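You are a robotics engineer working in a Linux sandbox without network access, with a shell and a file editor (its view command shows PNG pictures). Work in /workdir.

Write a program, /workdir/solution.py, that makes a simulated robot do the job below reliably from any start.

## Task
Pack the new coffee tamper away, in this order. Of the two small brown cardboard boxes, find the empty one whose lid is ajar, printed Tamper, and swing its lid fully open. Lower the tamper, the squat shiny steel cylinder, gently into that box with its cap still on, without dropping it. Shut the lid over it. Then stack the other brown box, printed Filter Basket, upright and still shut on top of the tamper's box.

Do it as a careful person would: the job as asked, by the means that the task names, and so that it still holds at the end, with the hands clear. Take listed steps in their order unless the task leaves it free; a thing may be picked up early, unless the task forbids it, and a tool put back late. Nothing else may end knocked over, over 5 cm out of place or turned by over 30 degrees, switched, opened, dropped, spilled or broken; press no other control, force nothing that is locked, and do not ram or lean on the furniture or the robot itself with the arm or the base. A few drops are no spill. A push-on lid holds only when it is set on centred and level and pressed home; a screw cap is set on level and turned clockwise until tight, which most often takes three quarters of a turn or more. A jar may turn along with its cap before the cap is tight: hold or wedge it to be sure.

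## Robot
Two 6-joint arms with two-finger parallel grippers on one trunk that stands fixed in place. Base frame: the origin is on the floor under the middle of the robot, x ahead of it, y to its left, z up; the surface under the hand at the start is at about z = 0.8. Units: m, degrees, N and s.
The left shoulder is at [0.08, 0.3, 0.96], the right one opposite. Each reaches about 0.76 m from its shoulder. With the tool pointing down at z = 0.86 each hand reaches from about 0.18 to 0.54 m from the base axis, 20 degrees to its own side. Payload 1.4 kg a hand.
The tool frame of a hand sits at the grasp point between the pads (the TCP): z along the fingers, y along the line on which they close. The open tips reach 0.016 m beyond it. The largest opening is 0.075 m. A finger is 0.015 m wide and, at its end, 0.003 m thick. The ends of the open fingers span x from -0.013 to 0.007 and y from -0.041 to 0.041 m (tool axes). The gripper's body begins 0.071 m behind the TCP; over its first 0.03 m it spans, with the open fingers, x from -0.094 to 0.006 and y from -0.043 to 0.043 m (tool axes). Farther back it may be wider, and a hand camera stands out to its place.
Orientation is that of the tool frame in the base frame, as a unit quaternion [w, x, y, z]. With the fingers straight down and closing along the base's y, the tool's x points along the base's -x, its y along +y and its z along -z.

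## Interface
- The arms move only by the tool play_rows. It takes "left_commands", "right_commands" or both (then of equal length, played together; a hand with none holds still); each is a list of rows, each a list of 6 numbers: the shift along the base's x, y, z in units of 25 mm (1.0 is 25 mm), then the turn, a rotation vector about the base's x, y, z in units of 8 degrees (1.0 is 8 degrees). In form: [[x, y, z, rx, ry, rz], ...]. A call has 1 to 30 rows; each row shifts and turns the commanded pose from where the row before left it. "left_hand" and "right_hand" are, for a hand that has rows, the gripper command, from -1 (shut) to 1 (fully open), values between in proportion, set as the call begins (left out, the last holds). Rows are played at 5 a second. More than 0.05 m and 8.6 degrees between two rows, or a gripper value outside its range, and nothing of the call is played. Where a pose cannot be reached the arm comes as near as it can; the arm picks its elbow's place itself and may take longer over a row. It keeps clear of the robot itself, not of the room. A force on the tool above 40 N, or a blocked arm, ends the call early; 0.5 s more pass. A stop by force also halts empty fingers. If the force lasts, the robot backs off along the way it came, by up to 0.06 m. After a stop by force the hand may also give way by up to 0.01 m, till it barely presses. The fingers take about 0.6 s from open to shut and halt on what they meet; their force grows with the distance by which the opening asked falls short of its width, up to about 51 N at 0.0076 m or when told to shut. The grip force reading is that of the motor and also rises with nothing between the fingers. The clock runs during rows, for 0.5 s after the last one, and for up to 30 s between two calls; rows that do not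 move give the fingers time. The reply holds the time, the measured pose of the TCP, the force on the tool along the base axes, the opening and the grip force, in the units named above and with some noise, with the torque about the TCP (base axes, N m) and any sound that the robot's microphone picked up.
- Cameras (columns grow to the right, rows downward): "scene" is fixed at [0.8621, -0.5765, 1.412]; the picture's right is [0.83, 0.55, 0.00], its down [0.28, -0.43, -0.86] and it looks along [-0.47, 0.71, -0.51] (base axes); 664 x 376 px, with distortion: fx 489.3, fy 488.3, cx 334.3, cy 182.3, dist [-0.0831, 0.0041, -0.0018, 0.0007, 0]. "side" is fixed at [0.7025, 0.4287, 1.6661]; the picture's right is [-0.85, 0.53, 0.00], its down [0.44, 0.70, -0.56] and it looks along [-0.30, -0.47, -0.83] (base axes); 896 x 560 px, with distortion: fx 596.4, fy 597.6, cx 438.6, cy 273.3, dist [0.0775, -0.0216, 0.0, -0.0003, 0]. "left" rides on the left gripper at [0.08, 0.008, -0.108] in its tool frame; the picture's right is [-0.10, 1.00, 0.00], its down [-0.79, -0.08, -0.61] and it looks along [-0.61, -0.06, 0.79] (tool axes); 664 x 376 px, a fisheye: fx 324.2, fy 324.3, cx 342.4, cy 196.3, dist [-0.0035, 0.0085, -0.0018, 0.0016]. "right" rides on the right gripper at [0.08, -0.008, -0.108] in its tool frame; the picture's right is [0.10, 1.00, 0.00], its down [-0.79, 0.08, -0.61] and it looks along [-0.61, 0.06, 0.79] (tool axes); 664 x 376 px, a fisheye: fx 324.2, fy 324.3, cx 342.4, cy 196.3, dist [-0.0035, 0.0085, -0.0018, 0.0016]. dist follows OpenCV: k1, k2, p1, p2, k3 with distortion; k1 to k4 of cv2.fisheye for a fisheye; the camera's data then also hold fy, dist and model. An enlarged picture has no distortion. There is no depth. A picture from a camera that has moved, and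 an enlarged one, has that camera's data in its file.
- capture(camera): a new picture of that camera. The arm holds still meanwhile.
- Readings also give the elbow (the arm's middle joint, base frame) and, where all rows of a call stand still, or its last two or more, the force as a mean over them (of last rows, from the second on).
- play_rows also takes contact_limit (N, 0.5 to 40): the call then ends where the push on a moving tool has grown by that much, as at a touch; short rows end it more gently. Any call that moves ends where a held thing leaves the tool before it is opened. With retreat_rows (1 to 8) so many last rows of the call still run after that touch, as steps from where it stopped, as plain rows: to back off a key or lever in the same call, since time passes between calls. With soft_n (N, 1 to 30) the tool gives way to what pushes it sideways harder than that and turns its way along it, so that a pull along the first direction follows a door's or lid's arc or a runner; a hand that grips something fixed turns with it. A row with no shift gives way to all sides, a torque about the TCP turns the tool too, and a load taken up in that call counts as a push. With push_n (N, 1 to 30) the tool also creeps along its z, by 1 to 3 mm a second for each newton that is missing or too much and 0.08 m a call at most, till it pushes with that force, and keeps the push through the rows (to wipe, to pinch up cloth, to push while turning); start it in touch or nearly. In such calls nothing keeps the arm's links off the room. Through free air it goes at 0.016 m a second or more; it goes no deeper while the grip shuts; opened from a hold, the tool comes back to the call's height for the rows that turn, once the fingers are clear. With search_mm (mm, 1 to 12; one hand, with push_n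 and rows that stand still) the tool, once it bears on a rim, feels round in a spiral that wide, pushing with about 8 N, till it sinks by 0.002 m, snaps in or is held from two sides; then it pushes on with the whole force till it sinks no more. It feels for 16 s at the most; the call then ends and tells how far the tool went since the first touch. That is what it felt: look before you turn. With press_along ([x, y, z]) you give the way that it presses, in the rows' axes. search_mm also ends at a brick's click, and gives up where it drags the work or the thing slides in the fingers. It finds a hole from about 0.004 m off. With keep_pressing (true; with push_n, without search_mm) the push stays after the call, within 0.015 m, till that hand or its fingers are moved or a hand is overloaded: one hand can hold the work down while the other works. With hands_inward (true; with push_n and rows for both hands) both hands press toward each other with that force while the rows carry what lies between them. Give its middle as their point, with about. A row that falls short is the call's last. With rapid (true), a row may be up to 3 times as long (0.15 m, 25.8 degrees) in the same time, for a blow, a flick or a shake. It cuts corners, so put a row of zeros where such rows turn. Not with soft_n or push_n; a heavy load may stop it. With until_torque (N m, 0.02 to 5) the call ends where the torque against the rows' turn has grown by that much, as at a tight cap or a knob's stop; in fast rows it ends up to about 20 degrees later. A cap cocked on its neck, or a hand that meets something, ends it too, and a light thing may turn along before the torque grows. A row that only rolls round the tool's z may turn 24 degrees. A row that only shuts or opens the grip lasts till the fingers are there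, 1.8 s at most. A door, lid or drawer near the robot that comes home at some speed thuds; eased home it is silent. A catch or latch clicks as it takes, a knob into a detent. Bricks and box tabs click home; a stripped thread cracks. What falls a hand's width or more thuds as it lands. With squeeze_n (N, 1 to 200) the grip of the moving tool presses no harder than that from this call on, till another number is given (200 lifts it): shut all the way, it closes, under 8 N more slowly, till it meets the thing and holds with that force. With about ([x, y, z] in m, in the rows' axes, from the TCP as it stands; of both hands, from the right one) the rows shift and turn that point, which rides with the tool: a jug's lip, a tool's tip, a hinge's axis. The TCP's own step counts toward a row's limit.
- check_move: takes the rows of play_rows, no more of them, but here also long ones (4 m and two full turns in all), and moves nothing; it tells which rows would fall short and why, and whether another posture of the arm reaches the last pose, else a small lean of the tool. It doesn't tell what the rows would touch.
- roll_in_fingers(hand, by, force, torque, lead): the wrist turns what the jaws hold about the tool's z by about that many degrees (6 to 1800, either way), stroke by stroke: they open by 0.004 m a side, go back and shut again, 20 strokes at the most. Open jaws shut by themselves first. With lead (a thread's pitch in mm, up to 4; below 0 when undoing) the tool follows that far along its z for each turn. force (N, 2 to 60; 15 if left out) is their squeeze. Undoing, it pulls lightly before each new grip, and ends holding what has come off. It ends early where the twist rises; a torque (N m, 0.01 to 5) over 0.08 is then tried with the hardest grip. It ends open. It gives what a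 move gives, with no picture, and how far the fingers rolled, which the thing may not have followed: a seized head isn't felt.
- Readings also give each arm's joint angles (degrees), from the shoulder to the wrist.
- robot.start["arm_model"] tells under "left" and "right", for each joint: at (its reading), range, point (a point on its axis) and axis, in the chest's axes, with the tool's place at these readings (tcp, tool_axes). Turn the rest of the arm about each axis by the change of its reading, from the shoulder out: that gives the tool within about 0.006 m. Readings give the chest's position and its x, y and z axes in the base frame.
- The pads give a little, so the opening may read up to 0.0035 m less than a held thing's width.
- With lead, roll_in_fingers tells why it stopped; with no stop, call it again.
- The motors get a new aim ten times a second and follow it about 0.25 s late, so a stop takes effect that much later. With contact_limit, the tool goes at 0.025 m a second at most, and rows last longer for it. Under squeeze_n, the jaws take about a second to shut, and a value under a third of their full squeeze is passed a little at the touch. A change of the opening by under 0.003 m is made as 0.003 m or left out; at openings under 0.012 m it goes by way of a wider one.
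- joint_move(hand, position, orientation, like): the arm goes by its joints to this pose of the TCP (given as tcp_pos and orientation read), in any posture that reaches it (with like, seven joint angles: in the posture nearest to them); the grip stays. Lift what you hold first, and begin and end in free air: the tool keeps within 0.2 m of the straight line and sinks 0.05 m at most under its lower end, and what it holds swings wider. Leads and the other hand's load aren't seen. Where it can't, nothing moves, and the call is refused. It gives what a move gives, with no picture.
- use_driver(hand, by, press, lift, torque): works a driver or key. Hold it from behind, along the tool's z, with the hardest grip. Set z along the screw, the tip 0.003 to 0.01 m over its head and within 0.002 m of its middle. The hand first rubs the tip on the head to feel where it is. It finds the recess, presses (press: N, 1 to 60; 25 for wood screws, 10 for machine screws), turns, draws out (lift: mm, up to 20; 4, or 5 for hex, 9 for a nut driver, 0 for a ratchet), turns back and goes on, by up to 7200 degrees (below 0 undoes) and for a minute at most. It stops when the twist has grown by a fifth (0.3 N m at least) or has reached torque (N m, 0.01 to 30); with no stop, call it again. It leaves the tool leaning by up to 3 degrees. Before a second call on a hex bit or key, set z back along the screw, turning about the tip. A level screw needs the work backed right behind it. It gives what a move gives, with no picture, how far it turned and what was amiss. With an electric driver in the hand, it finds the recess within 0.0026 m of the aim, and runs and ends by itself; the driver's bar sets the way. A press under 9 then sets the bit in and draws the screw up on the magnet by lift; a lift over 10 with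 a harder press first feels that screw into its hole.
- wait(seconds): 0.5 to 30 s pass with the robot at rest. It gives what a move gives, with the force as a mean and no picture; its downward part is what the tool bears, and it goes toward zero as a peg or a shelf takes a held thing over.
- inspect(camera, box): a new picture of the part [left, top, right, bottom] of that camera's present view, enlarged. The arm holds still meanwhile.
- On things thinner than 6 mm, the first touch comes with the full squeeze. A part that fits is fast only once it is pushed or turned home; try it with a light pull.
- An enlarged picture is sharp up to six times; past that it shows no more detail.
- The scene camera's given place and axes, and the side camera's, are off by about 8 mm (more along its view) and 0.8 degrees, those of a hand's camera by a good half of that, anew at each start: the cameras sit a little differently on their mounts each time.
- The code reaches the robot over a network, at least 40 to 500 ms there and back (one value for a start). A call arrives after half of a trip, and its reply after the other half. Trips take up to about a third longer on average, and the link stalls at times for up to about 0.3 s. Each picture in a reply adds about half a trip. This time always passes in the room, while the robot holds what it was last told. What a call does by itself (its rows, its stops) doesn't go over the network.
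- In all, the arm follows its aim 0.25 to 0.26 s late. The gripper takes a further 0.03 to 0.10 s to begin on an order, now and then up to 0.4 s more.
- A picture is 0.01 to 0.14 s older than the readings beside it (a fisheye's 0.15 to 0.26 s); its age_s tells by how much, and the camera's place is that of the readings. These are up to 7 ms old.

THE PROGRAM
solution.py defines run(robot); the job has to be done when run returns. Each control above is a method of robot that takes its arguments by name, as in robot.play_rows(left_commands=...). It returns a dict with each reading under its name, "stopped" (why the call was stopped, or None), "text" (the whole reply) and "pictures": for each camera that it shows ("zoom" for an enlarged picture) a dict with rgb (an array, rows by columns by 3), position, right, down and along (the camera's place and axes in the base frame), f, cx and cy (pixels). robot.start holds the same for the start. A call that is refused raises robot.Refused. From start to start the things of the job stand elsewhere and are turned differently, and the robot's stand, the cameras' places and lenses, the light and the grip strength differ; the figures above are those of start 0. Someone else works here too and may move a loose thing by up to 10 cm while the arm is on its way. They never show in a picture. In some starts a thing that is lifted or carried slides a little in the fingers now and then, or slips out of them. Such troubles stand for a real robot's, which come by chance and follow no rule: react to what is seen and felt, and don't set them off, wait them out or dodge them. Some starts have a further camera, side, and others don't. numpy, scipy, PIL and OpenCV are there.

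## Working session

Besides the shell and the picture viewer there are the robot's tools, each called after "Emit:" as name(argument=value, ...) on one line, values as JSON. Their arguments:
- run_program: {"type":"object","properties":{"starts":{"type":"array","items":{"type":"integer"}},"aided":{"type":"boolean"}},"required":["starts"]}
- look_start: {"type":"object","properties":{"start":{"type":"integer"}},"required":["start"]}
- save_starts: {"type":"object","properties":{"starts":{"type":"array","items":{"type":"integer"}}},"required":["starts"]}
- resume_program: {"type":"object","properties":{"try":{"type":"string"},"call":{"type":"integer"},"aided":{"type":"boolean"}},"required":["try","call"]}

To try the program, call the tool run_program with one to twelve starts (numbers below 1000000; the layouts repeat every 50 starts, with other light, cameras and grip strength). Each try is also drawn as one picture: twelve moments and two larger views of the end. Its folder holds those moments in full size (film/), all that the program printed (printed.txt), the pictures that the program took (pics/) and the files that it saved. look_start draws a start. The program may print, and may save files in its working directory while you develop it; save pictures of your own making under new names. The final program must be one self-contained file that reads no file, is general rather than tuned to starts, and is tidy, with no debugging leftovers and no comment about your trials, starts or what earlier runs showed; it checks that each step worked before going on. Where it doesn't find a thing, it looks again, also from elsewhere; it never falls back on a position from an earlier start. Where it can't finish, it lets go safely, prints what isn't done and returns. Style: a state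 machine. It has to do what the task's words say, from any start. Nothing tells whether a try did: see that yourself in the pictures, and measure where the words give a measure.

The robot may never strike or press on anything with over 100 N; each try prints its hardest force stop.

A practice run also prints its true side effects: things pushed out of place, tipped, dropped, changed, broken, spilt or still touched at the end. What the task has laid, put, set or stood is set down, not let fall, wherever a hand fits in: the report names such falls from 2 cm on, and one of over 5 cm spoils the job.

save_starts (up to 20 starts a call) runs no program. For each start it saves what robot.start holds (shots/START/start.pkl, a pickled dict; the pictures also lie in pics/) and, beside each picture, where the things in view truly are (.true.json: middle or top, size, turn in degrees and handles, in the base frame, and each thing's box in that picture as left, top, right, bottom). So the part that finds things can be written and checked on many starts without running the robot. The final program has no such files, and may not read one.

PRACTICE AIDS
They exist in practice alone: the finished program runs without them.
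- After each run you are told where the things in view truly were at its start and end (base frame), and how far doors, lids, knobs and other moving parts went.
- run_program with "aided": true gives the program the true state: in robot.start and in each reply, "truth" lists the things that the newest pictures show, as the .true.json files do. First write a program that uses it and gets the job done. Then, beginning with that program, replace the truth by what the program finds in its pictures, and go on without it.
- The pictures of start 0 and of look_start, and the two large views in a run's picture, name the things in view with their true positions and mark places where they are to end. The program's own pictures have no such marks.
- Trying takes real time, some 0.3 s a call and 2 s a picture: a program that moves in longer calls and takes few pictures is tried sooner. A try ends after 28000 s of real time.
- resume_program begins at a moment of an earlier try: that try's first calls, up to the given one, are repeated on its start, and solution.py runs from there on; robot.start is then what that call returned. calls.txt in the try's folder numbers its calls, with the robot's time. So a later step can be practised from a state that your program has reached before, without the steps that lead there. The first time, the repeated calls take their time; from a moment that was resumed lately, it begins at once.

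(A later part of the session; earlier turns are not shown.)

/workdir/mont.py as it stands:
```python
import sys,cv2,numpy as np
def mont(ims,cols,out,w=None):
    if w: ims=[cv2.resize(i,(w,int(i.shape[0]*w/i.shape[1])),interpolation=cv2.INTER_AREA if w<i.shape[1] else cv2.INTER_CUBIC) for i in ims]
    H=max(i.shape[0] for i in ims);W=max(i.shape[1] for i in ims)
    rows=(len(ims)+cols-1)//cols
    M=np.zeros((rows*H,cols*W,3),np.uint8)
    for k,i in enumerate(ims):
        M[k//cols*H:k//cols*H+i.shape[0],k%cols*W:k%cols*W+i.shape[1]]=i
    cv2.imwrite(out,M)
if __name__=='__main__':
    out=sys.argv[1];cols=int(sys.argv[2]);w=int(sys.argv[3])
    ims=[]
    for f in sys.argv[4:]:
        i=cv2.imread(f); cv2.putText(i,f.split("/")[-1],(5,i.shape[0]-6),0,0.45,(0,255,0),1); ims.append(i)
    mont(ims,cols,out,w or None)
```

View /workdir/v/inbox2.png

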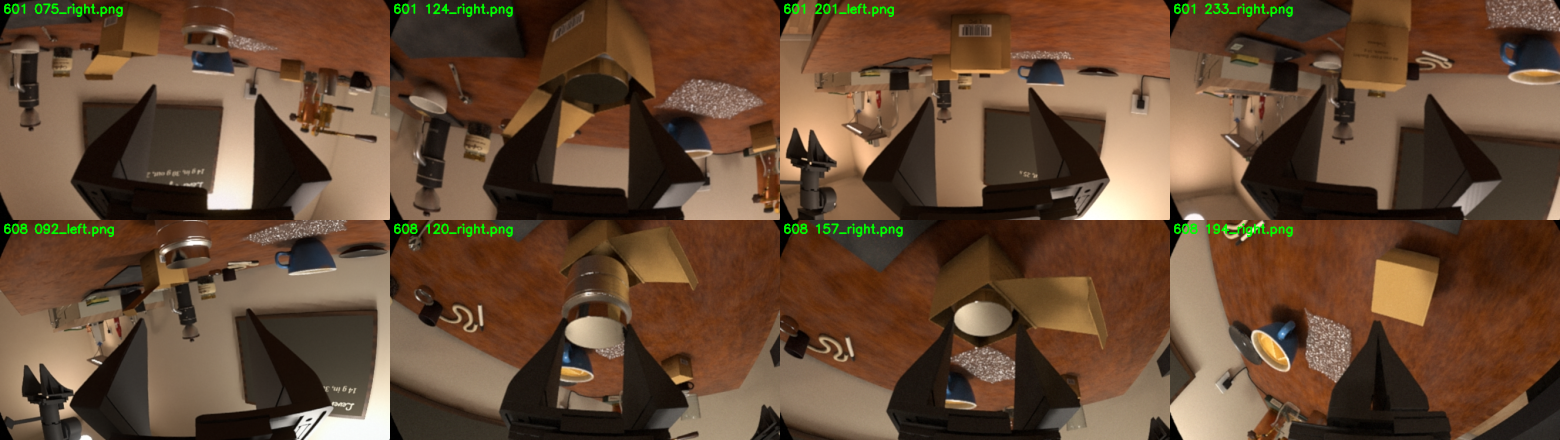

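Emit:
run_program(starts=[612,613,614,615,616,617,683,777718,654321,912330], aided=false)

```text
start 612: the program ran to its end; ended at 275 s after 159 calls; force stops 0; side effects: none; picture: runs/042_start612/film.png
truly, at the start (base frame, m): tamper box lid middle [0.419, -0.141, 0.894], turned to 44.3 degrees (shut 0.0, open 150.0); coffee tamper middle [0.651, 0.008, 0.845], turned -70.0 degrees; tamper box middle [0.416, -0.136, 0.834], turned 33.0 degrees; basket box middle [0.486, 0.181, 0.832], turned 49.0 degrees; basket box lid middle [0.483, 0.184, 0.864], turned to -0.0 degrees (shut 0.0, open 150.0); tamping mat middle [0.56, -0.38, 0.803], turned -86.0 degrees; espresso cup middle [0.525, 0.46, 0.828], turned 180.0 degrees; espresso cup middle [0.54, 0.55, 0.828], turned 110.0 degrees; milk pitcher middle [0.651, 0.435, 0.847], turned 60.0 degrees; kitchen scale middle [0.58, -0.61, 0.809], turned -90.0 degrees; teaspoon middle [0.715, -0.41, 0.807], turned -10.0 degrees; bubble wrap middle [0.644, 0.031, 0.803], its own corners [[0.595, 0.128, 0.809], [0.597, -0.067, 0.809], [0.703, -0.07, 0.803], [0.695, 0.129, 0.803]], 100% lying open; kitchen scale tare button middle [0.494, -0.665, 0.819], slid to -0.0 (shut 0.0, open 0.002); tamper cap middle [0.651, 0.008, 0.818], turned -70.0 degrees; sugar bowl middle [0.74, -0.495, 0.82], turned -90.0 degrees; brew lever middle [0.597, 0.67, 1.048], turned to -0.0 degrees (shut 0.0, open 62.0)
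truly, at the end (base frame, m): tamper box lid middle [0.415, -0.133, 0.868], turned to -0.0 degrees (shut 0.0, open 150.0); coffee tamper middle [0.419, -0.137, 0.842], turned -113.0 degrees; tamper box middle [0.418, -0.137, 0.834], turned 32.0 degrees; basket box middle [0.42, -0.138, 0.901], turned 34.0 degrees; basket box lid middle [0.418, -0.134, 0.934], turned to -0.0 degrees (shut 0.0, open 150.0); espresso cup middle [0.525, 0.46, 0.828], turned 180.0 degrees; espresso cup middle [0.54, 0.55, 0.828], turned 110.0 degrees; tamper cap middle [0.419, -0.137, 0.815], turned -113.0 degrees; tamping mat middle [0.56, -0.38, 0.803], turned -86.0 degrees; kitchen scale tare button middle [0.494, -0.665, 0.819], slid to -0.0 (shut 0.0, open 0.002); kitchen scale middle [0.58, -0.61, 0.809], turned -90.0 degrees; brew lever middle [0.597, 0.67, 1.048], turned to -0.0 degrees (shut 0.0, open 62.0)
truly, parts that move: tamper box lid turns from 0 (shut) to 150 (open) degrees: 44.3 at the start, -0 to 150 on the way, -0 at the end; basket box lid turns from 0 (shut) to 150 (open) degrees: -0 at the start, -0 to -0 on the way, -0 at the end; kitchen scale tare button slides from 0 (shut) to 2 (open) mm: -0 at the start, -0 to -0 on the way, -0 at the end; brew lever turns from 0 (shut) to 62 (open) degrees: -0 at the start, -0 to -0 on the way, -0 at the end
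The tamper is packed, its box is shut, and the basket box stands on it.

start 613: the program ran to its end; ended at 317 s after 178 calls; force stops 0; side effects: none; picture: runs/042_start613/film.png
truly, at the start (base frame, m): tamper box lid middle [0.522, -0.189, 0.894], turned to 44.3 degrees (shut 0.0, open 150.0); coffee tamper middle [0.751, 0.058, 0.845], turned -70.0 degrees; tamper box middle [0.527, -0.188, 0.834], turned -83.0 degrees; basket box middle [0.79, 0.237, 0.832], turned 104.0 degrees; tamping mat middle [0.66, -0.33, 0.803], turned -86.0 degrees; espresso cup middle [0.625, 0.51, 0.828], turned 180.0 degrees; kitchen scale tare button middle [0.594, -0.615, 0.819], slid to -0.0 (shut 0.0, open 0.002); espresso cup middle [0.64, 0.6, 0.828], turned 110.0 degrees; kitchen scale middle [0.68, -0.56, 0.809], turned -90.0 degrees; basket box lid middle [0.786, 0.236, 0.864], turned to -0.0 degrees (shut 0.0, open 150.0); milk pitcher middle [0.751, 0.485, 0.847], turned 60.0 degrees; bubble wrap middle [0.744, 0.081, 0.803], its own corners [[0.695, 0.178, 0.809], [0.697, -0.017, 0.809], [0.803, -0.02, 0.803], [0.795, 0.179, 0.803]], 100% lying open; tamper cap middle [0.751, 0.058, 0.818], turned -70.0 degrees; teaspoon middle [0.815, -0.36, 0.807], turned -10.0 degrees
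truly, at the end (base frame, m): tamper box lid middle [0.532, -0.189, 0.868], turned to -0.0 degrees (shut 0.0, open 150.0); tamper box middle [0.528, -0.189, 0.834], turned -84.0 degrees; basket box middle [0.526, -0.193, 0.901], turned 6.0 degrees; basket box lid middle [0.525, -0.188, 0.934], turned to -0.0 degrees (shut 0.0, open 150.0); right table drawer middle [0.524, -0.4, 0.707], slid to 0.0 (shut 0.0, open 0.28); espresso cup middle [0.625, 0.51, 0.828], turned 180.0 degrees; kitchen scale tare button middle [0.594, -0.615, 0.819], slid to -0.0 (shut 0.0, open 0.002)
truly, parts that move: tamper box lid turns from 0 (shut) to 150 (open) degrees: 44.3 at the start, -0 to 150 on the way, -0 at the end; kitchen scale tare button slides from 0 (shut) to 2 (open) mm: -0 at the start, -0 to -0 on the way, -0 at the end; basket box lid turns from 0 (shut) to 150 (open) degrees: -0 at the start, -0 to 0.1 on the way, -0 at the end; steam wand turns from 0 (shut) to 55 (open) degrees: -0 at the start, -0 to -0 on the way, -0 at the end; right table drawer slides from 0 (shut) to 280 (open) mm: 0 at the start, 0 to 0 on the way, 0 at the end
The tamper is packed, its box is shut, and the basket box stands on it.

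start 614: the program ran to its end; ended at 378 s after 189 calls; force stops 0; side effects: none; picture: runs/042_start614/film.png
truly, at the start (base frame, m): tamper box lid middle [0.326, -0.176, 0.894], turned to 44.3 degrees (shut 0.0, open 150.0); coffee tamper middle [0.651, 0.008, 0.845], turned -70.0 degrees; tamper box middle [0.323, -0.171, 0.834], turned 28.0 degrees; basket box middle [0.687, 0.245, 0.832], turned -109.0 degrees; tamping mat middle [0.56, -0.38, 0.803], turned -86.0 degrees; espresso cup middle [0.525, 0.46, 0.828], turned 180.0 degrees; espresso cup middle [0.54, 0.55, 0.828], turned 110.0 degrees; basket box lid middle [0.691, 0.244, 0.864], turned to -0.0 degrees (shut 0.0, open 150.0); milk pitcher middle [0.651, 0.435, 0.847], turned 60.0 degrees; kitchen scale middle [0.58, -0.61, 0.809], turned -90.0 degrees; teaspoon middle [0.715, -0.41, 0.807], turned -10.0 degrees; bubble wrap middle [0.644, 0.031, 0.803], its own corners [[0.595, 0.128, 0.809], [0.597, -0.067, 0.809], [0.703, -0.07, 0.803], [0.695, 0.129, 0.803]], 100% lying open; kitchen scale tare button middle [0.494, -0.665, 0.819], slid to -0.0 (shut 0.0, open 0.002); tamper cap middle [0.651, 0.008, 0.818], turned -70.0 degrees; sugar bowl middle [0.74, -0.495, 0.82], turned -90.0 degrees; latte cup middle [0.756, 0.021, 0.839], turned -90.0 degrees
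truly, at the end (base frame, m): tamper box lid middle [0.321, -0.169, 0.868], turned to -0.0 degrees (shut 0.0, open 150.0); tamper box middle [0.323, -0.173, 0.834], turned 30.0 degrees; basket box middle [0.323, -0.179, 0.901], turned -153.0 degrees; basket box lid middle [0.325, -0.183, 0.934], turned to -0.0 degrees (shut 0.0, open 150.0); espresso cup middle [0.525, 0.46, 0.828], turned 180.0 degrees; espresso cup middle [0.54, 0.55, 0.828], turned 110.0 degrees; tamping mat middle [0.56, -0.38, 0.803], turned -86.0 degrees; kitchen scale middle [0.58, -0.61, 0.809], turned -90.0 degrees; brew lever middle [0.597, 0.67, 1.048], turned to -0.0 degrees (shut 0.0, open 62.0)
truly, parts that move: tamper box lid turns from 0 (shut) to 150 (open) degrees: 44.3 at the start, -0 to 150 on the way, -0 at the end; basket box lid turns from 0 (shut) to 150 (open) degrees: -0 at the start, -0 to 0.1 on the way, -0 at the end; kitchen scale tare button slides from 0 (shut) to 2 (open) mm: -0 at the start, -0 to -0 on the way, -0 at the end; brew lever turns from 0 (shut) to 62 (open) degrees: -0 at the start, -0 to -0 on the way, -0 at the end; steam wand turns from 0 (shut) to 55 (open) degrees: -0 at the start, -0 to -0 on the way, -0 at the end; steam knob turns from 0 (shut) to 120 (open) degrees: 0 at the start, 0 to 0 on the way, 0 at the end
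The tamper is packed, its box is shut, and the basket box stands on it.

start 615: the program ran to its end; ended at 317 s after 165 calls; force stops 0; side effects: none; picture: runs/042_start615/film.png
truly, at the start (base frame, m): tamper box lid middle [0.376, -0.11, 0.894], turned to 44.3 degrees (shut 0.0, open 150.0); coffee tamper middle [0.651, 0.058, 0.845], turned -70.0 degrees; tamper box middle [0.38, -0.106, 0.834], turned -48.0 degrees; basket box middle [0.663, 0.284, 0.832], turned -104.0 degrees; tamping mat middle [0.56, -0.33, 0.803], turned -86.0 degrees; espresso cup middle [0.525, 0.51, 0.828], turned 180.0 degrees; basket box lid middle [0.667, 0.283, 0.864], turned to -0.0 degrees (shut 0.0, open 150.0); kitchen scale middle [0.58, -0.56, 0.809], turned -90.0 degrees; milk pitcher middle [0.651, 0.485, 0.847], turned 60.0 degrees; espresso cup middle [0.54, 0.6, 0.828], turned 110.0 degrees; kitchen scale tare button middle [0.494, -0.615, 0.819], slid to -0.0 (shut 0.0, open 0.002); bubble wrap middle [0.644, 0.081, 0.803], its own corners [[0.595, 0.178, 0.809], [0.597, -0.017, 0.809], [0.703, -0.02, 0.803], [0.695, 0.179, 0.803]], 100% lying open; teaspoon middle [0.715, -0.36, 0.807], turned -10.0 degrees; tamper cap middle [0.651, 0.058, 0.818], turned -70.0 degrees; sugar bowl middle [0.74, -0.445, 0.82], turned -90.0 degrees; latte cup middle [0.756, 0.071, 0.839], turned -90.0 degrees
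truly, at the end (base frame, m): tamper box lid middle [0.383, -0.104, 0.868], turned to -0.0 degrees (shut 0.0, open 150.0); tamper box middle [0.38, -0.106, 0.834], turned -49.0 degrees; basket box middle [0.378, -0.107, 0.901], turned -141.0 degrees; espresso cup middle [0.525, 0.51, 0.828], turned 180.0 degrees; basket box lid middle [0.381, -0.11, 0.934], turned to -0.0 degrees (shut 0.0, open 150.0); kitchen scale tare button middle [0.494, -0.615, 0.819], slid to -0.0 (shut 0.0, open 0.002); espresso cup middle [0.54, 0.6, 0.828], turned 110.0 degrees; tamping mat middle [0.56, -0.33, 0.803], turned -86.0 degrees; kitchen scale middle [0.58, -0.56, 0.809], turned -90.0 degrees
truly, parts that move: tamper box lid turns from 0 (shut) to 150 (open) degrees: 44.3 at the start, -0 to 150 on the way, -0 at the end; basket box lid turns from 0 (shut) to 150 (open) degrees: -0 at the start, -0 to -0 on the way, -0 at the end; kitchen scale tare button slides from 0 (shut) to 2 (open) mm: -0 at the start, -0 to -0 on the way, -0 at the end; steam wand turns from 0 (shut) to 55 (open) degrees: -0 at the start, -0 to -0 on the way, -0 at the end
The tamper is packed, its box is shut, and the basket box stands on it.

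start 616: the program ran to its end; ended at 409 s after 225 calls; force stops 0; side effects: none; picture: runs/042_start616/film.png
truly, at the start (base frame, m): tamper box lid middle [0.572, -0.117, 0.894], turned to 44.3 degrees (shut 0.0, open 150.0); coffee tamper middle [0.701, 0.008, 0.845], turned -70.0 degrees; tamper box middle [0.575, -0.112, 0.834], turned -33.0 degrees; basket box middle [0.729, 0.19, 0.832], turned -151.0 degrees; tamping mat middle [0.61, -0.38, 0.803], turned -86.0 degrees; espresso cup middle [0.575, 0.46, 0.828], turned 180.0 degrees; espresso cup middle [0.59, 0.55, 0.828], turned 110.0 degrees; milk pitcher middle [0.701, 0.435, 0.847], turned 60.0 degrees; basket box lid middle [0.731, 0.186, 0.864], turned to -0.0 degrees (shut 0.0, open 150.0); kitchen scale middle [0.63, -0.61, 0.809], turned -90.0 degrees; kitchen scale tare button middle [0.544, -0.665, 0.819], slid to -0.0 (shut 0.0, open 0.002); bubble wrap middle [0.694, 0.031, 0.803], its own corners [[0.645, 0.128, 0.809], [0.647, -0.067, 0.809], [0.753, -0.07, 0.803], [0.745, 0.129, 0.803]], 100% lying open; teaspoon middle [0.765, -0.41, 0.807], turned -10.0 degrees; tamper cap middle [0.701, 0.008, 0.818], turned -70.0 degrees; sugar bowl middle [0.79, -0.495, 0.82], turned -90.0 degrees
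truly, at the end (base frame, m): tamper box lid middle [0.577, -0.109, 0.868], turned to -0.0 degrees (shut 0.0, open 150.0); tamper box middle [0.575, -0.113, 0.834], turned -33.0 degrees; basket box middle [0.572, -0.114, 0.901], turned 144.0 degrees; espresso cup middle [0.575, 0.46, 0.828], turned 180.0 degrees; tamping mat middle [0.61, -0.38, 0.803], turned -86.0 degrees; kitchen scale tare button middle [0.544, -0.665, 0.819], slid to -0.0 (shut 0.0, open 0.002)
truly, parts that move: tamper box lid turns from 0 (shut) to 150 (open) degrees: 44.3 at the start, -0 to 150 on the way, -0 at the end; basket box lid turns from 0 (shut) to 150 (open) degrees: -0 at the start, -0 to -0 on the way, -0 at the end; kitchen scale tare button slides from 0 (shut) to 2 (open) mm: -0 at the start, -0 to -0 on the way, -0 at the end; steam wand turns from 0 (shut) to 55 (open) degrees: -0 at the start, -0 to -0 on the way, -0 at the end
OPEN_LID: the tamper box isn't where it was last seen
OPEN_LID: the tamper box isn't where it was last seen
OPEN_LID: the tamper box isn't where it was last seen
The tamper is packed, its box is shut, and the basket box stands on it.

start 617: the program ran to its end; ended at 304 s after 176 calls; force stops 0; side effects: none; picture: runs/042_start617/film.png
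truly, at the start (base frame, m): tamper box lid middle [0.447, -0.219, 0.894], turned to 44.3 degrees (shut 0.0, open 150.0); coffee tamper middle [0.701, 0.008, 0.845], turned -70.0 degrees; tamper box middle [0.45, -0.215, 0.834], turned -37.0 degrees; basket box middle [0.758, 0.267, 0.832], turned 96.0 degrees; tamping mat middle [0.61, -0.38, 0.803], turned -86.0 degrees; espresso cup middle [0.575, 0.46, 0.828], turned 180.0 degrees; espresso cup middle [0.59, 0.55, 0.828], turned 110.0 degrees; milk pitcher middle [0.701, 0.435, 0.847], turned 60.0 degrees; basket box lid middle [0.754, 0.267, 0.864], turned to -0.0 degrees (shut 0.0, open 150.0); kitchen scale middle [0.63, -0.61, 0.809], turned -90.0 degrees; kitchen scale tare button middle [0.544, -0.665, 0.819], slid to -0.0 (shut 0.0, open 0.002); bubble wrap middle [0.694, 0.031, 0.803], its own corners [[0.645, 0.128, 0.809], [0.647, -0.067, 0.809], [0.753, -0.07, 0.803], [0.745, 0.129, 0.803]], 100% lying open; teaspoon middle [0.765, -0.41, 0.807], turned -10.0 degrees; tamper cap middle [0.701, 0.008, 0.818], turned -70.0 degrees; sugar bowl middle [0.79, -0.495, 0.82], turned -90.0 degrees
truly, at the end (base frame, m): tamper box lid middle [0.451, -0.212, 0.868], turned to -0.0 degrees (shut 0.0, open 150.0); tamper box middle [0.449, -0.215, 0.834], turned -36.0 degrees; basket box middle [0.443, -0.215, 0.901], turned 51.0 degrees; basket box lid middle [0.44, -0.212, 0.934], turned to 1.2 degrees (shut 0.0, open 150.0); filter basket middle [0.443, -0.215, 0.885], turned -171.0 degrees; espresso cup middle [0.575, 0.46, 0.828], turned 180.0 degrees; espresso cup middle [0.59, 0.55, 0.828], turned 110.0 degrees; tamping mat middle [0.61, -0.38, 0.803], turned -86.0 degrees
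truly, parts that move: tamper box lid turns from 0 (shut) to 150 (open) degrees: 44.3 at the start, -0 to 150 on the way, -0 at the end; basket box lid turns from 0 (shut) to 150 (open) degrees: -0 at the start, -0 to 1.2 on the way, 1.2 at the end; kitchen scale tare button slides from 0 (shut) to 2 (open) mm: -0 at the start, -0 to -0 on the way, -0 at the end; steam wand turns from 0 (shut) to 55 (open) degrees: -0 at the start, -0 to -0 on the way, -0 at the end; steam knob turns from 0 (shut) to 120 (open) degrees: 0 at the start, 0 to 0 on the way, 0 at the end
The tamper is packed, its box is shut, and the basket box stands on it.

start 683: the program ran to its end; ended at 277 s after 166 calls; force stops 0; side effects: none; picture: runs/042_start683/film.png
truly, at the start (base frame, m): tamper box lid middle [0.479, -0.041, 0.894], turned to 44.3 degrees (shut 0.0, open 150.0); coffee tamper middle [0.701, 0.008, 0.845], turned -70.0 degrees; tamper box middle [0.484, -0.042, 0.834], turned -104.0 degrees; basket box middle [0.577, 0.195, 0.832], turned -84.0 degrees; basket box lid middle [0.581, 0.195, 0.864], turned to -0.0 degrees (shut 0.0, open 150.0); tamping mat middle [0.61, -0.38, 0.803], turned -86.0 degrees; espresso cup middle [0.575, 0.46, 0.828], turned 180.0 degrees; espresso cup middle [0.59, 0.55, 0.828], turned 110.0 degrees; milk pitcher middle [0.701, 0.435, 0.847], turned 60.0 degrees; kitchen scale middle [0.63, -0.61, 0.809], turned -90.0 degrees; kitchen scale tare button middle [0.544, -0.665, 0.819], slid to -0.0 (shut 0.0, open 0.002); bubble wrap middle [0.694, 0.031, 0.803], its own corners [[0.645, 0.128, 0.809], [0.647, -0.067, 0.809], [0.753, -0.07, 0.803], [0.745, 0.129, 0.803]], 100% lying open; teaspoon middle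 [0.765, -0.41, 0.807], turned -10.0 degrees; tamper cap middle [0.701, 0.008, 0.818], turned -70.0 degrees; sugar bowl middle [0.79, -0.495, 0.82], turned -90.0 degrees
truly, at the end (base frame, m): tamper box lid middle [0.489, -0.044, 0.868], turned to -0.0 degrees (shut 0.0, open 150.0); tamper box middle [0.484, -0.043, 0.834], turned -105.0 degrees; basket box middle [0.493, -0.044, 0.901], turned -106.0 degrees; espresso cup middle [0.575, 0.46, 0.828], turned 180.0 degrees; espresso cup middle [0.59, 0.55, 0.828], turned 110.0 degrees; tamping mat middle [0.61, -0.38, 0.803], turned -86.0 degrees; kitchen scale tare button middle [0.544, -0.665, 0.819], slid to -0.0 (shut 0.0, open 0.002)
truly, parts that move: tamper box lid turns from 0 (shut) to 150 (open) degrees: 44.3 at the start, -0 to 150 on the way, -0 at the end; basket box lid turns from 0 (shut) to 150 (open) degrees: -0 at the start, -0 to -0 on the way, -0 at the end; kitchen scale tare button slides from 0 (shut) to 2 (open) mm: -0 at the start, -0 to -0 on the way, -0 at the end
The tamper is packed, its box is shut, and the basket box stands on it.

start 777718: the program ran to its end; ended at 418 s after 203 calls; force stops 0; side effects: none; picture: runs/042_start777718/film.png
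truly, at the start (base frame, m): tamper box lid middle [0.506, -0.195, 0.894], turned to 44.3 degrees (shut 0.0, open 150.0); coffee tamper middle [0.701, 0.008, 0.845], turned -70.0 degrees; tamper box middle [0.509, -0.191, 0.834], turned -35.0 degrees; basket box middle [0.717, 0.189, 0.832], turned -91.0 degrees; tamping mat middle [0.61, -0.38, 0.803], turned -86.0 degrees; espresso cup middle [0.575, 0.46, 0.828], turned 180.0 degrees; espresso cup middle [0.59, 0.55, 0.828], turned 110.0 degrees; basket box lid middle [0.721, 0.189, 0.864], turned to -0.0 degrees (shut 0.0, open 150.0); milk pitcher middle [0.701, 0.435, 0.847], turned 60.0 degrees; kitchen scale middle [0.63, -0.61, 0.809], turned -90.0 degrees; kitchen scale tare button middle [0.544, -0.665, 0.819], slid to -0.0 (shut 0.0, open 0.002); bubble wrap middle [0.694, 0.031, 0.803], its own corners [[0.645, 0.128, 0.809], [0.647, -0.067, 0.809], [0.753, -0.07, 0.803], [0.745, 0.129, 0.803]], 100% lying open; teaspoon middle [0.765, -0.41, 0.807], turned -10.0 degrees; tamper cap middle [0.701, 0.008, 0.818], turned -70.0 degrees; sugar bowl middle [0.79, -0.495, 0.82], turned -90.0 degrees
truly, at the end (base frame, m): tamper box lid middle [0.51, -0.191, 0.868], turned to -0.0 degrees (shut 0.0, open 150.0); tamper box middle [0.507, -0.195, 0.834], turned -37.0 degrees; basket box middle [0.505, -0.192, 0.901], turned -130.0 degrees; basket box lid middle [0.509, -0.195, 0.934], turned to -0.0 degrees (shut 0.0, open 150.0); espresso cup middle [0.575, 0.46, 0.828], turned 180.0 degrees; tamping mat middle [0.61, -0.38, 0.803], turned -86.0 degrees; kitchen scale tare button middle [0.544, -0.665, 0.819], slid to -0.0 (shut 0.0, open 0.002)
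truly, parts that move: tamper box lid turns from 0 (shut) to 150 (open) degrees: 44.3 at the start, -0 to 150 on the way, -0 at the end; basket box lid turns from 0 (shut) to 150 (open) degrees: -0 at the start, -0 to -0 on the way, -0 at the end; kitchen scale tare button slides from 0 (shut) to 2 (open) mm: -0 at the start, -0 to -0 on the way, -0 at the end; steam wand turns from 0 (shut) to 55 (open) degrees: -0 at the start, -0 to -0 on the way, -0 at the end
The tamper is packed, its box is shut, and the basket box stands on it.

start 654321: the program ran to its end; ended at 439 s after 221 calls; force stops 0; side effects: none; picture: runs/042_start654321/film.png
truly, at the start (base frame, m): tamper box lid middle [0.592, -0.213, 0.894], turned to 44.3 degrees (shut 0.0, open 150.0); coffee tamper middle [0.701, 0.008, 0.845], turned -70.0 degrees; tamper box middle [0.587, -0.212, 0.834], turned 78.0 degrees; basket box middle [0.521, 0.272, 0.832], turned 156.0 degrees; basket box lid middle [0.519, 0.268, 0.864], turned to -0.0 degrees (shut 0.0, open 150.0); tamping mat middle [0.61, -0.38, 0.803], turned -86.0 degrees; espresso cup middle [0.575, 0.46, 0.828], turned 180.0 degrees; espresso cup middle [0.59, 0.55, 0.828], turned 110.0 degrees; milk pitcher middle [0.701, 0.435, 0.847], turned 60.0 degrees; kitchen scale middle [0.63, -0.61, 0.809], turned -90.0 degrees; kitchen scale tare button middle [0.544, -0.665, 0.819], slid to -0.0 (shut 0.0, open 0.002); bubble wrap middle [0.694, 0.031, 0.803], its own corners [[0.645, 0.128, 0.809], [0.647, -0.067, 0.809], [0.753, -0.07, 0.803], [0.745, 0.129, 0.803]], 100% lying open; teaspoon middle [0.765, -0.41, 0.807], turned -10.0 degrees; tamper cap middle [0.701, 0.008, 0.818], turned -70.0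 degrees; sugar bowl middle [0.79, -0.495, 0.82], turned -90.0 degrees
truly, at the end (base frame, m): tamper box lid middle [0.588, -0.212, 0.868], turned to -0.0 degrees (shut 0.0, open 150.0); tamper box middle [0.592, -0.213, 0.834], turned 78.0 degrees; basket box middle [0.59, -0.214, 0.901], turned 78.0 degrees; espresso cup middle [0.575, 0.46, 0.828], turned 180.0 degrees; espresso cup middle [0.59, 0.55, 0.828], turned 110.0 degrees; basket box lid middle [0.586, -0.213, 0.934], turned to -0.0 degrees (shut 0.0, open 150.0); tamping mat middle [0.61, -0.38, 0.803], turned -86.0 degrees
truly, parts that move: tamper box lid turns from 0 (shut) to 150 (open) degrees: 44.3 at the start, -0 to 150 on the way, -0 at the end; basket box lid turns from 0 (shut) to 150 (open) degrees: -0 at the start, -0 to -0 on the way, -0 at the end; kitchen scale tare button slides from 0 (shut) to 2 (open) mm: -0 at the start, -0 to -0 on the way, -0 at the end; brew lever turns from 0 (shut) to 62 (open) degrees: -0 at the start, -0 to -0 on the way, -0 at the end
SHUT_LID: the tamper still shows
The tamper is packed, its box is shut, and the basket box stands on it.

start 912330: the program ran to its end; ended at 386 s after 183 calls; force stops 0; side effects: none; picture: runs/042_start912330/film.png
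truly, at the start (base frame, m): tamper box lid middle [0.435, 0.006, 0.894], turned to 44.3 degrees (shut 0.0, open 150.0); coffee tamper middle [0.701, 0.058, 0.845], turned -70.0 degrees; tamper box middle [0.44, 0.003, 0.834], turned -120.0 degrees; basket box middle [0.666, 0.346, 0.832], turned 63.0 degrees; tamping mat middle [0.61, -0.33, 0.803], turned -86.0 degrees; basket box lid middle [0.662, 0.348, 0.864], turned to -0.0 degrees (shut 0.0, open 150.0); espresso cup middle [0.575, 0.51, 0.828], turned 180.0 degrees; kitchen scale tare button middle [0.544, -0.615, 0.819], slid to -0.0 (shut 0.0, open 0.002); kitchen scale middle [0.63, -0.56, 0.809], turned -90.0 degrees; espresso cup middle [0.59, 0.6, 0.828], turned 110.0 degrees; milk pitcher middle [0.701, 0.485, 0.847], turned 60.0 degrees; bubble wrap middle [0.694, 0.081, 0.803], its own corners [[0.645, 0.178, 0.809], [0.647, -0.017, 0.809], [0.753, -0.02, 0.803], [0.745, 0.179, 0.803]], 100% lying open; tamper cap middle [0.701, 0.058, 0.818], turned -70.0 degrees; teaspoon middle [0.765, -0.36, 0.807], turned -10.0 degrees; sugar bowl middle [0.79, -0.445, 0.82], turned -90.0 degrees
truly, at the end (base frame, m): tamper box lid middle [0.417, -0.056, 0.868], turned to -0.0 degrees (shut 0.0, open 150.0); tamper box middle [0.414, -0.054, 0.834], turned -125.0 degrees; basket box middle [0.419, -0.051, 0.901], turned 54.0 degrees; espresso cup middle [0.575, 0.51, 0.828], turned 180.0 degrees; basket box lid middle [0.416, -0.049, 0.934], turned to -0.0 degrees (shut 0.0, open 150.0); kitchen scale tare button middle [0.544, -0.615, 0.819], slid to -0.0 (shut 0.0, open 0.002); tamping mat middle [0.61, -0.33, 0.803], turned -86.0 degrees; espresso cup middle [0.59, 0.6, 0.828], turned 110.0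 degrees
truly, parts that move: tamper box lid turns from 0 (shut) to 150 (open) degrees: 44.3 at the start, -0 to 150 on the way, -0 at the end; basket box lid turns from 0 (shut) to 150 (open) degrees: -0 at the start, -0 to -0 on the way, -0 at the end; kitchen scale tare button slides from 0 (shut) to 2 (open) mm: -0 at the start, -0 to -0 on the way, -0 at the end; brew lever turns from 0 (shut) to 62 (open) degrees: -0 at the start, -0 to -0 on the way, -0 at the end; steam wand turns from 0 (shut) to 55 (open) degrees: -0 at the start, -0 to -0 on the way, -0 at the end; steam knob turns from 0 (shut) to 120 (open) degrees: 0 at the start, 0 to 0 on the way, 0 at the end
OPEN_LID: the tamper box isn't where it was last seen
The tamper is packed, its box is shut, and the basket box stands on it.
```

```bash
cd /workdir; grep -n "isn't where it was last seen" -B32 -A12 src/job.py | sed -n 1,140p; ls runs/042_start616/pics/*.png | xargs -n1 basename | tr '\n' ' '
```

```text
360-            return [0.0]
361-        return [self.lid, *np.radians(range(150, -1, -25))] if unsure else [self.lid]
362-
363-    def identify(self, view, place, things, before):
364-        """Rank, pose and thing for all that may stand at a place. Shut boxes are told apart by their last places."""
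365-        for thing in things:
366-            pose = recognise(view, thing.model, place, thing.model.yaws, self.lids(thing, self.lost))
367-            if pose.merit > SURE and self.may_be(thing, pose):
368-                way = np.linalg.norm((pose.p - before[thing].p)[:2]) if before[thing] else 0.0
369-                yield pose.rank - max(way - 0.1, 0), pose, thing
370-
371-    def seated(self, view, thing):
372-        """The thing's pose if it shows where it belongs: in the box or on it."""
373-        box = self.box.pose
374-        pose = self.table.sight(view, thing, Pose(box.at(self.seat(thing)), box.R), slack(0.003, 0.004, 2, 2, 0))
375-        return pose if pose.merit > thing.model.trust else None
376-
377-    def find_seated(self, view, thing):
378-        thing.pose = pose = self.seated(view, thing)
379-        if pose and thing is self.tamper and np.linalg.norm(self.box.pose.local(pose.p) - self.seat(thing)) < 0.009:
380-            self.packed, thing.pose = True, None
381-
382-    def believe(self, thing, pose):
383-        thing.pose = pose
384-        if thing is self.box:
385-            self.lid = self.lid_seen = pose.lid
386-
387-    def watch(self, arm, thing, sigma, view=None):
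388-        """Takes a thing's pose from the hand's camera and returns how far it is from the last one."""
389-        view, prior, first = view or arm.look(), thing.pose.standing(), sigma is WIDE
390-        pose = self.table.sight(view, thing, prior if first else thing.pose, sigma, first and thing is self.box)
391-        if pose.merit < thing.model.trust:
392:            raise Setback(f"the {thing.name} isn't where it was last seen")
393-        if not self.may_be(thing, pose):
394-            self.basket.pose, thing.pose, self.lid = pose, None, LID_AJAR
395-            raise Setback("that box is shut, so it must be the basket box")
396-        self.believe(thing, pose)
397-        self.table.carve(view, 0.35)
398-        return np.linalg.norm((pose.upright().p - prior.p)[:2]) + 0.05 * abs(wrap(pose.yaw - prior.yaw))
399-
400-    # ---- moving the hands
401-
402-    def park(self, arm):
403-        if not arm.resting:
404-            arm.play(self.table.route(arm, arm.rest))
000_left.png 000_right.png 000_scene.png 000_side.png 002_left.png 006_right.png 009_side.png 010_zoom.png 011_zoom.png 012_zoom.png 013_zoom.png 015_scene.png 018_left.png 025_side.png 026_zoom.png 027_zoom.png 028_zoom.png 029_scene.png 032_left.png 039_side.png 040_zoom.png 041_zoom.png 042_zoom.png 043_scene.png 046_left.png 048_left.png 055_side.png 056_zoom.png 057_zoom.png 058_zoom.png 059_scene.png 062_left.png 064_left.png 067_left.png 069_left.png 071_left.png 074_left.png 076_left.png 079_left.png 081_left.png 086_left.png 089_left.png 091_left.png 094_left.png 097_left.png 103_left.png 105_left.png 109_left.png 131_left.png 135_right.png 137_right.png 139_right.png 142_right.png 145_right.png 147_right.png 157_right.png 160_right.png 163_right.png 167_right.png 170_right.png 191_right.png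 193_right.png 196_right.png 199_right.png 201_right.png 203_right.png 205_right.png 207_right.png 209_right.png 212_right.png 223_right.png 226_left.png 229_left.png 231_left.png 234_left.png 236_left.png 239_left.png 241_left.png 245_left.png 247_left.png 260_left.png 262_side.png 263_zoom.png 
```

View /workdir/runs/042_start616/film.png

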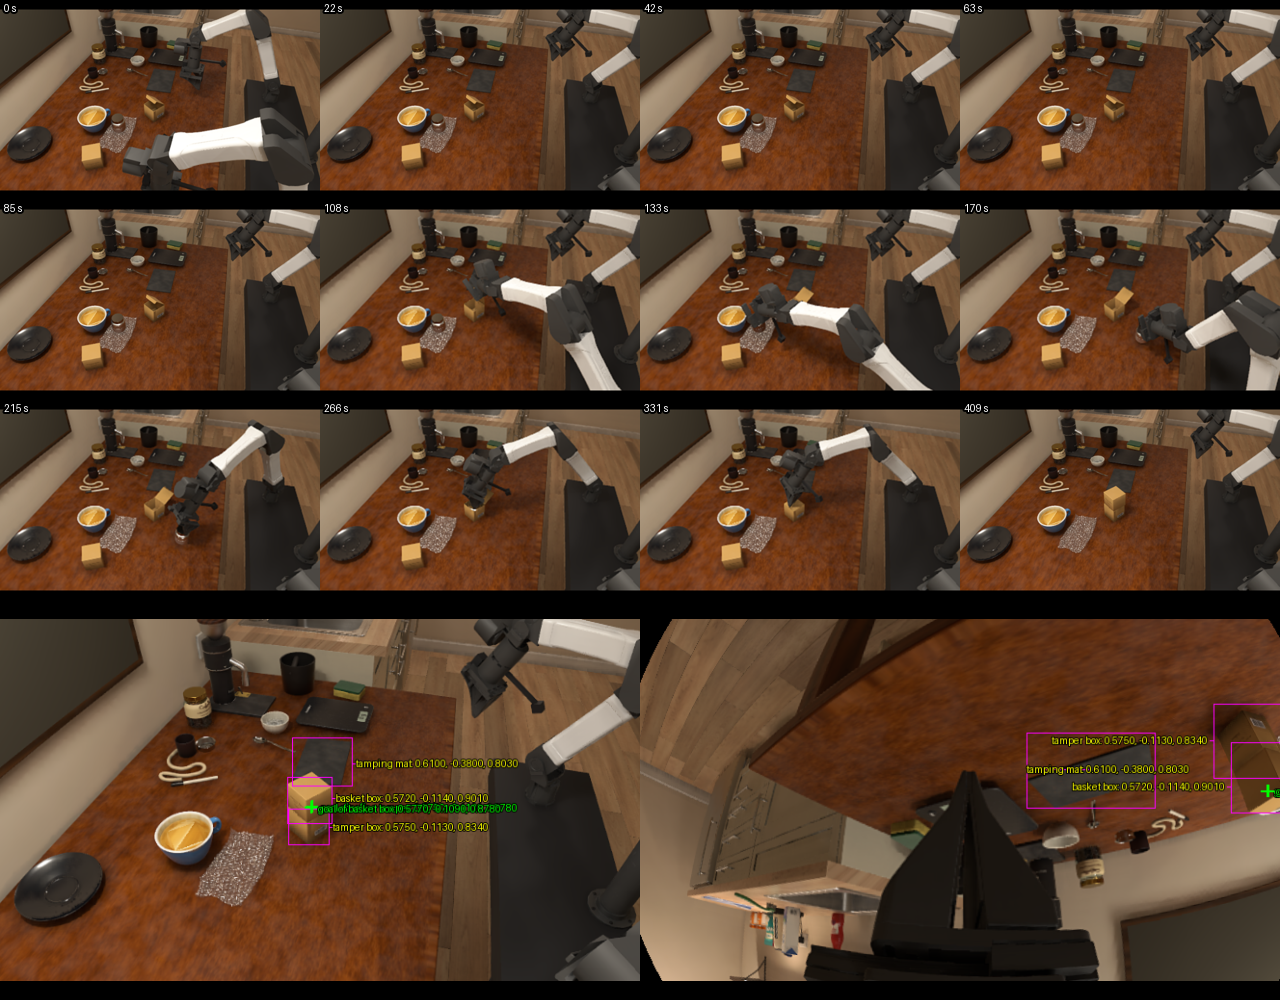

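```bash
cd /workdir; P=runs/042_start616/pics; python mont.py v/m.png 3 520 $P/018_left.png $P/032_left.png $P/046_left.png $P/048_left.png $P/062_left.png $P/064_left.png; sed -n 1,360p src/job.py
```

```text
# ---------------------------------------------------------------- the job

class State(Enum):
    PREPARE = auto()
    SURVEY = auto()
    OPEN_LID = auto()
    PICK = auto()
    NUDGE = auto()
    SET_ASIDE = auto()
    LOWER_IN = auto()
    SHUT_LID = auto()
    STACK = auto()
    LEAVE_SHUT = auto()
    CHECK = auto()
    RECOVER = auto()
    GIVE_UP = auto()
    DONE = auto()


SURE = 0.54                     # the least merit of a fit that is believed anywhere
WIDE, CLOSE = slack(0.017, 0.015, 3, 6, 6), slack(0.005, 0.004, 1.5, 2, 3)
OVERHEAD, FELT = slack(0.006, 0.007, 1.5, 2, 2), slack(0.005, 0.0015, 1.5, 3, 2)
IN_HAND, PUSHED = slack(0.004, 0.005, 4, 2, 0), slack(0.008, 0.004, 3, 5, 12)
MOST_SETBACKS, MOST_STATES = 10, 100


def apart(a, b):
    return np.linalg.norm((a - b)[:2]) > 0.05


def likeliest(found):
    """Of the (rank, pose, thing) found, the best one, or the best two that are two things at two places."""
    pairs = [(a, b) for a, b in itertools.combinations(found, 2) if a[2] is not b[2] and apart(a[1].p, b[1].p)]
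    return max(pairs + [(entry,) for entry in found], key=lambda entries: sum(e[0] - 0.45 for e in entries), default=())


class Job:
    """A state machine: each state's method does one step, checks it, and returns the next state."""

    def __init__(self, robot):
        self.robot = robot
        readings = dict(robot.start)
        self.arms = [Arm(robot, side, readings) for side in ("left", "right")]
        self.cameras = [name for name in ("side", "scene") if name in robot.start["pictures"]]
        self.box = Thing("tamper box", Box(0.066, 0.068, 0.068))
        self.tamper = Thing("tamper", Tamper(), width=0.049, force=60, weight=5.5,
                            holds=((0.032, 0.003, 0.0), (0.054, -0.003, 0.3), (0.058, -0.004, 5.0)),
                            leeway=0.002, cruise=0.03)
        self.basket = Thing("basket box", Box(0.068, 0.068, 0.064, shut=True), width=0.068, force=14, weight=0.5,
                            holds=((0.034, 0.002, 0.0), (0.046, 0.002, 0.3), (0.046, -0.016, 1.0), (0.05, -0.021, 4.0)))
        self.table = Table([self.box, self.tamper, self.basket])
        self.lid = self.lid_seen = LID_AJAR      # as far as it was last pushed or seen, and as far as it was seen
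        self.packed = self.lost = self.basket_ajar = False
        self.move = self.grip = self.origin = None
        self.setbacks = self.vain_looks = 0

    def run(self):
        state = State.PREPARE
        for count in itertools.count():
            if state is State.DONE:
                return
            if count > MOST_STATES or self.setbacks > MOST_SETBACKS:
                state = State.GIVE_UP
            try:
                state = getattr(self, state.name.lower())()
            except (Setback, self.robot.Refused) as trouble:
                print(f"{state.name}: {trouble}")
                self.setbacks += 1
                state = State.DONE if state is State.GIVE_UP else State.RECOVER

    @property
    def cargo(self):
        return self.basket if self.packed else self.tamper

    @property
    def wanted(self):
        """The things that are neither packed away nor in the hand."""
        return [thing for thing in self.table.things
                if not (self.packed and thing is self.tamper or self.grip and thing is self.cargo)]

    def missing(self, kind=object):
        return [thing for thing in self.wanted if not thing.pose and isinstance(thing.model, kind)]

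    @property
    def stacked(self):
        if not (self.box.pose and self.basket.pose) or self.grip:
            return False
        offset = self.box.pose.local(self.basket.pose.p)
        return np.linalg.norm(offset[:2]) < 0.018 and offset[2] > self.box.model.height / 2

    def next_step(self):
        if not self.packed:
            return State.PICK if self.box.pose.lid > LID_OPEN else State.OPEN_LID
        if self.stacked:
            return State.CHECK
        return State.PICK if self.box.pose.lid < LID_SHUT else State.SHUT_LID

    def seat(self, thing):
        """Where a thing belongs, in the frame of the tamper's box."""
        return self.box.model.seat(thing is self.tamper)

    # ---- states

    def prepare(self):
        for arm in self.arms:
            arm.line(raised(arm.pose, 0.085), opening=MAX_OPENING, hold=3)
            arm.calibrate()
            self.park(arm)
            if arm.mount_support < 0.5:
                arm.calibrate()
        return State.SURVEY

    def survey(self):
        """Finds the things with the fixed cameras and, where those don't show them, with the hands' cameras."""
        before = {thing: thing.pose for thing in self.table.things}
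        for thing in self.wanted:
            thing.pose = None
        views = []
        for view, enlarge in self.overviews():
            views.append(view)
            self.find(view, enlarge, before)
        if not self.grip:
            self.table.forget()
        for view in views:
            self.table.carve(view, 0.45 if view.fisheye else 2.0)
        missing = self.missing()
        self.lost = bool(missing)
        for thing in missing:
            thing.pose = before[thing]
        if missing and self.grip and self.box.pose:
            return self.replan(direct=False)
        if missing:
            raise Setback("can't find the " + " or the ".join(thing.name for thing in missing))
        return self.replan() if self.grip else self.next_step()

    def open_lid(self):
        self.watch(self.swing_lid(True), self.box, PUSHED)
        if self.lid < LID_OPEN:
            raise Setback("the lid is not fully open")
        return self.next_step()

    def shut_lid(self):
        arm, box = self.swing_lid(False), self.box
        view = arm.look()
        self.watch(arm, box, PUSHED, view)
        seen = box.pose
        self.believe(box, Pose(seen.p, seen.R, LID_STOP))
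        if self.seated(view, self.tamper):
            raise Setback("the tamper still shows")
        self.believe(box, seen)
        if self.lid > LID_SHUT:
            raise Setback("the lid is not quite shut")
        return self.next_step()

    def pick(self):
        thing = self.cargo
        move = self.close_in(thing, self.plan_move)
        if not move and thing is self.basket:
            return State.NUDGE
        if not move:
            raise Setback("no arm can get at the tamper")
        self.move = move
        move.arm.set_fingers(0, thing.force)
        if not self.fingers_hold():
            raise Setback(f"the fingers missed the {thing.name}")
        self.watch(move.arm, thing, CLOSE)
        self.origin = thing.pose
        self.note_grip()
        return self.delivery()

    def nudge(self):
        """Turns the basket box where it stands so far off that the fingers can only take it face on."""
        thing = self.basket
        nudge = self.close_in(thing, lambda: plan_nudge(self.table, self.arms, thing))
        if not nudge:
            raise Setback("no arm can get at the basket box")
        arm, start = nudge.arm, nudge.arm.pose
        arm.line(thing.pose.tool(nudge.end), 0.015)
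        arm.line(start, 0.04)
        arm.line(drawn_back(start, FAR))
        thing.pose = thing.pose.moved(np.r_[0, 0, 0, nudge.turn * UP, 0])
        self.watch(arm, thing, slack(0.015, 0.005, 2, 12, 0))
        return State.PICK

    def set_aside(self):
        """Stands the thing on a free place of the table, to be taken anew from there."""
        arm, place = self.move.arm, self.move.place
        self.travel(arm, self.over(place, 0.03))
        self.check_grip()
        self.set_down(self.over(place, 0.0), 0.018)
        self.let_go(MAX_OPENING)
        if self.cargo is self.basket:
            return State.LEAVE_SHUT
        arm.line(drawn_back(arm.pose, FAR))
        self.watch(arm, self.tamper, WIDE)
        return self.next_step()

    def lower_in(self):
        arm, tamper, box = self.move.arm, self.tamper, self.box
        rim = box.model.height
        self.bring_over(rim + 0.02)
        self.enter_box()
        self.set_down(self.over(box.pose, self.seat(tamper)[2]), 0.007)
        self.let_go(tamper.width + RELEASE)
        self.slip_out()
        arm.line(drawn_back(arm.pose, NEAR), opening=MAX_OPENING)
        view = arm.look()
        tamper.pose = None
        self.watch(arm, box, CLOSE, view)
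        self.find_seated(view, tamper)
        if not self.packed:
            raise Setback("the tamper doesn't show in its box")
        return self.next_step()

    def stack(self):
        arm, top = self.move.arm, self.seat(self.basket)[2]
        self.bring_over(top + 0.022)
        self.check_grip()
        arm.reach(self.over(self.box.pose, top + 0.012), 0.03, np.eye(3) / [0.002, 0.002, 0.003])
        self.set_down(self.over(self.box.pose, top), 0.007)
        self.let_go(MAX_OPENING)
        return State.LEAVE_SHUT

    def leave_shut(self):
        """Takes the open fingers off the basket box, on the level if there is room, lest they lift its lid in passing.
        A lid that has been lifted all the same is pressed down again."""
        arm, basket = self.move.arm, self.basket
        level = arm.pose[0] + 0.05 * unit(np.cross(UP, arm.pose[1][:, 1])), arm.pose[1]
        here, there = (self.table.cost(arm, [pose], MAX_OPENING, [(basket, None)]) for pose in (arm.pose, level))
        arm.line(level if there < here + 2 else drawn_back(arm.pose, NEAR), 0.03)
        arm.line(drawn_back(arm.pose, 0.055))
        for presses in itertools.count():
            view = arm.look()
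            seen, shut = fit_lid(view, basket.model, basket.pose), fit(view, basket.model, basket.pose, CLOSE)
            self.basket_ajar = seen.lid > LID_FLUSH and seen.merit > max(shut.merit + 0.04, basket.model.trust)
            if not self.basket_ajar or presses == 2:
                break
            self.press_lid(arm, seen)
        self.watch(arm, basket, CLOSE, view)
        if not (self.stacked or self.move.place):
            raise Setback("the basket box doesn't stand on the other")
        return self.next_step()

    def check(self):
        """With the hands clear, looks whether the stack still stands."""
        for arm in self.arms:
            self.park(arm)
        verdicts = []
        for camera in self.cameras:
            view = self.enlarged(camera, self.overview(camera), self.basket.pose.p - 0.02 * UP)
            verdicts.append(self.table.sight(view, self.basket, self.basket.pose.upright(), WIDE))
            if verdicts[-1].merit > self.basket.model.trust:
                break
        else:
            if any(pose.seen > 0.7 for pose in verdicts):
                self.basket.pose = None
                raise Setback("the stack doesn't show any more")
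        print("The tamper is packed, its box is shut, and the basket box stands on it.")
        if self.basket_ajar:
            print("Not done: the basket box's lid still looks ajar.")
        return State.DONE

    def recover(self):
        """Draws back, keeping hold of what is still held, so that the table can be surveyed again."""
        if self.grip and self.fingers_hold():
            arm = self.move.arm
            height = max(TABLE_Z + 0.12 - self.carried().p[2], 0.005)
            arm.play([arm.pose] * 4 + straight(arm.pose, raised(arm.pose, height), 0.05), load=self.cargo.weight)
            self.travel(arm, arm.aside())
            self.check_grip(keep=False)
            return State.SURVEY
        self.grip = None
        for arm in self.arms:
            if not arm.resting:
                arm.relax(load=0.0)
                arm.set_fingers(MAX_OPENING if arm.opening > 0.02 else 0.0, 5)
                arm.line(drawn_back(arm.pose, 0.05), 0.05)
                self.park(arm)
        return State.CHECK if self.stacked else State.SURVEY

    def give_up(self):
        """Tells what is left to do, stands what is held back where it was taken, and draws the hands clear."""
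        steps = ["open the tamper's box", "lower the tamper into it", "shut its lid", "stack the basket box on it"]
        done = 2 + int(self.lid_seen < LID_SHUT) if self.packed else int(self.lid_seen > LID_OPEN)
        print("Not done: " + "; ".join(steps[done:]) + ".")
        if self.grip and self.fingers_hold():
            self.move.turn = 0.0
            with suppress(Setback):
                self.travel(self.move.arm, self.over(self.origin, 0.03))
            self.move.arm.touch_down(0.2)
            self.let_go(MAX_OPENING)
        self.grip = None
        self.recover()
        return State.DONE

    # ---- finding things

    def overview(self, camera):
        return self.masked(self.robot.capture(camera=camera)["pictures"][camera])

    def masked(self, pic):
        view = View(pic)
        for arm in self.arms:
            arm.mask(view)
        return view

    def enlarged(self, camera, view, place):
        half = 0.12 * view.scale(place) * np.array([view.w / view.h, 1])
        size = np.array([view.w, view.h])
        corner = np.clip(view.pixels(place + 0.05 * UP) - half, 0, size - 2 * half)
        box = np.r_[corner, corner + 2 * half].astype(int).tolist()
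        return self.masked(self.robot.inspect(camera=camera, box=box)["pictures"]["zoom"])

    def overviews(self):
        """Views of the table, each with a means to enlarge a place, till all that is wanted has been found."""
        for camera in self.cameras:
            view = self.overview(camera)
            yield view, partial(self.enlarged, camera, view)
        for arm in self.arms:
            for distance, tilt in ((0.28, 18), (0.38, 35), (0.48, 45)):
                if self.grip or not self.missing():
                    break
                self.travel(arm, arm.lookout(-0.45, distance, 1.01, tilt))
                view = arm.look()
                yield view, lambda place: view
            if not self.grip:
                self.park(arm)

    def find(self, view, enlarge, before):
        """Looks closer for the things that have no pose: at their last ones, which before holds, then elsewhere."""
        def free(place):
            return all(apart(thing.pose.p, place) for thing in self.table.things if thing.pose)

        for thing in self.missing():
            if before[thing] and free(before[thing].p):
                place = np.r_[before[thing].p[:2], TABLE_Z]
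                pose = recognise(enlarge(place), thing.model, place, [before[thing].yaw], self.lids(thing, True))
                if pose.merit > SURE + 0.1 and free(pose.p) and self.may_be(thing, pose):
                    self.believe(thing, pose)
        for kind in (Box, Tamper):
            things, found = self.missing(kind), []
            for place in filter(free, things[0].model.candidates(view) if things else []):
                found += [entry for entry in self.identify(enlarge(place), place, things, before) if free(entry[1].p)]
                if sum(rank > 0.72 for rank, _, _ in likeliest(found)) == len(things):
                    break
            for _, pose, thing in likeliest(found):
                self.believe(thing, pose)
            if kind is Box and self.box.pose and self.cargo in self.missing() and self.move:
                self.find_seated(enlarge(self.box.pose.p + self.seat(self.cargo)), self.cargo)

    def may_be(self, thing, pose):
        """Till the tamper is in it, its box is known by its raised lid."""
        return thing is not self.box or self.packed or pose.lid > LID_RAISED

    def lids(self, thing, unsure):
        """The angles at which a thing's lid is looked for."""
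        if thing is not self.box:
            return [0.0]
```

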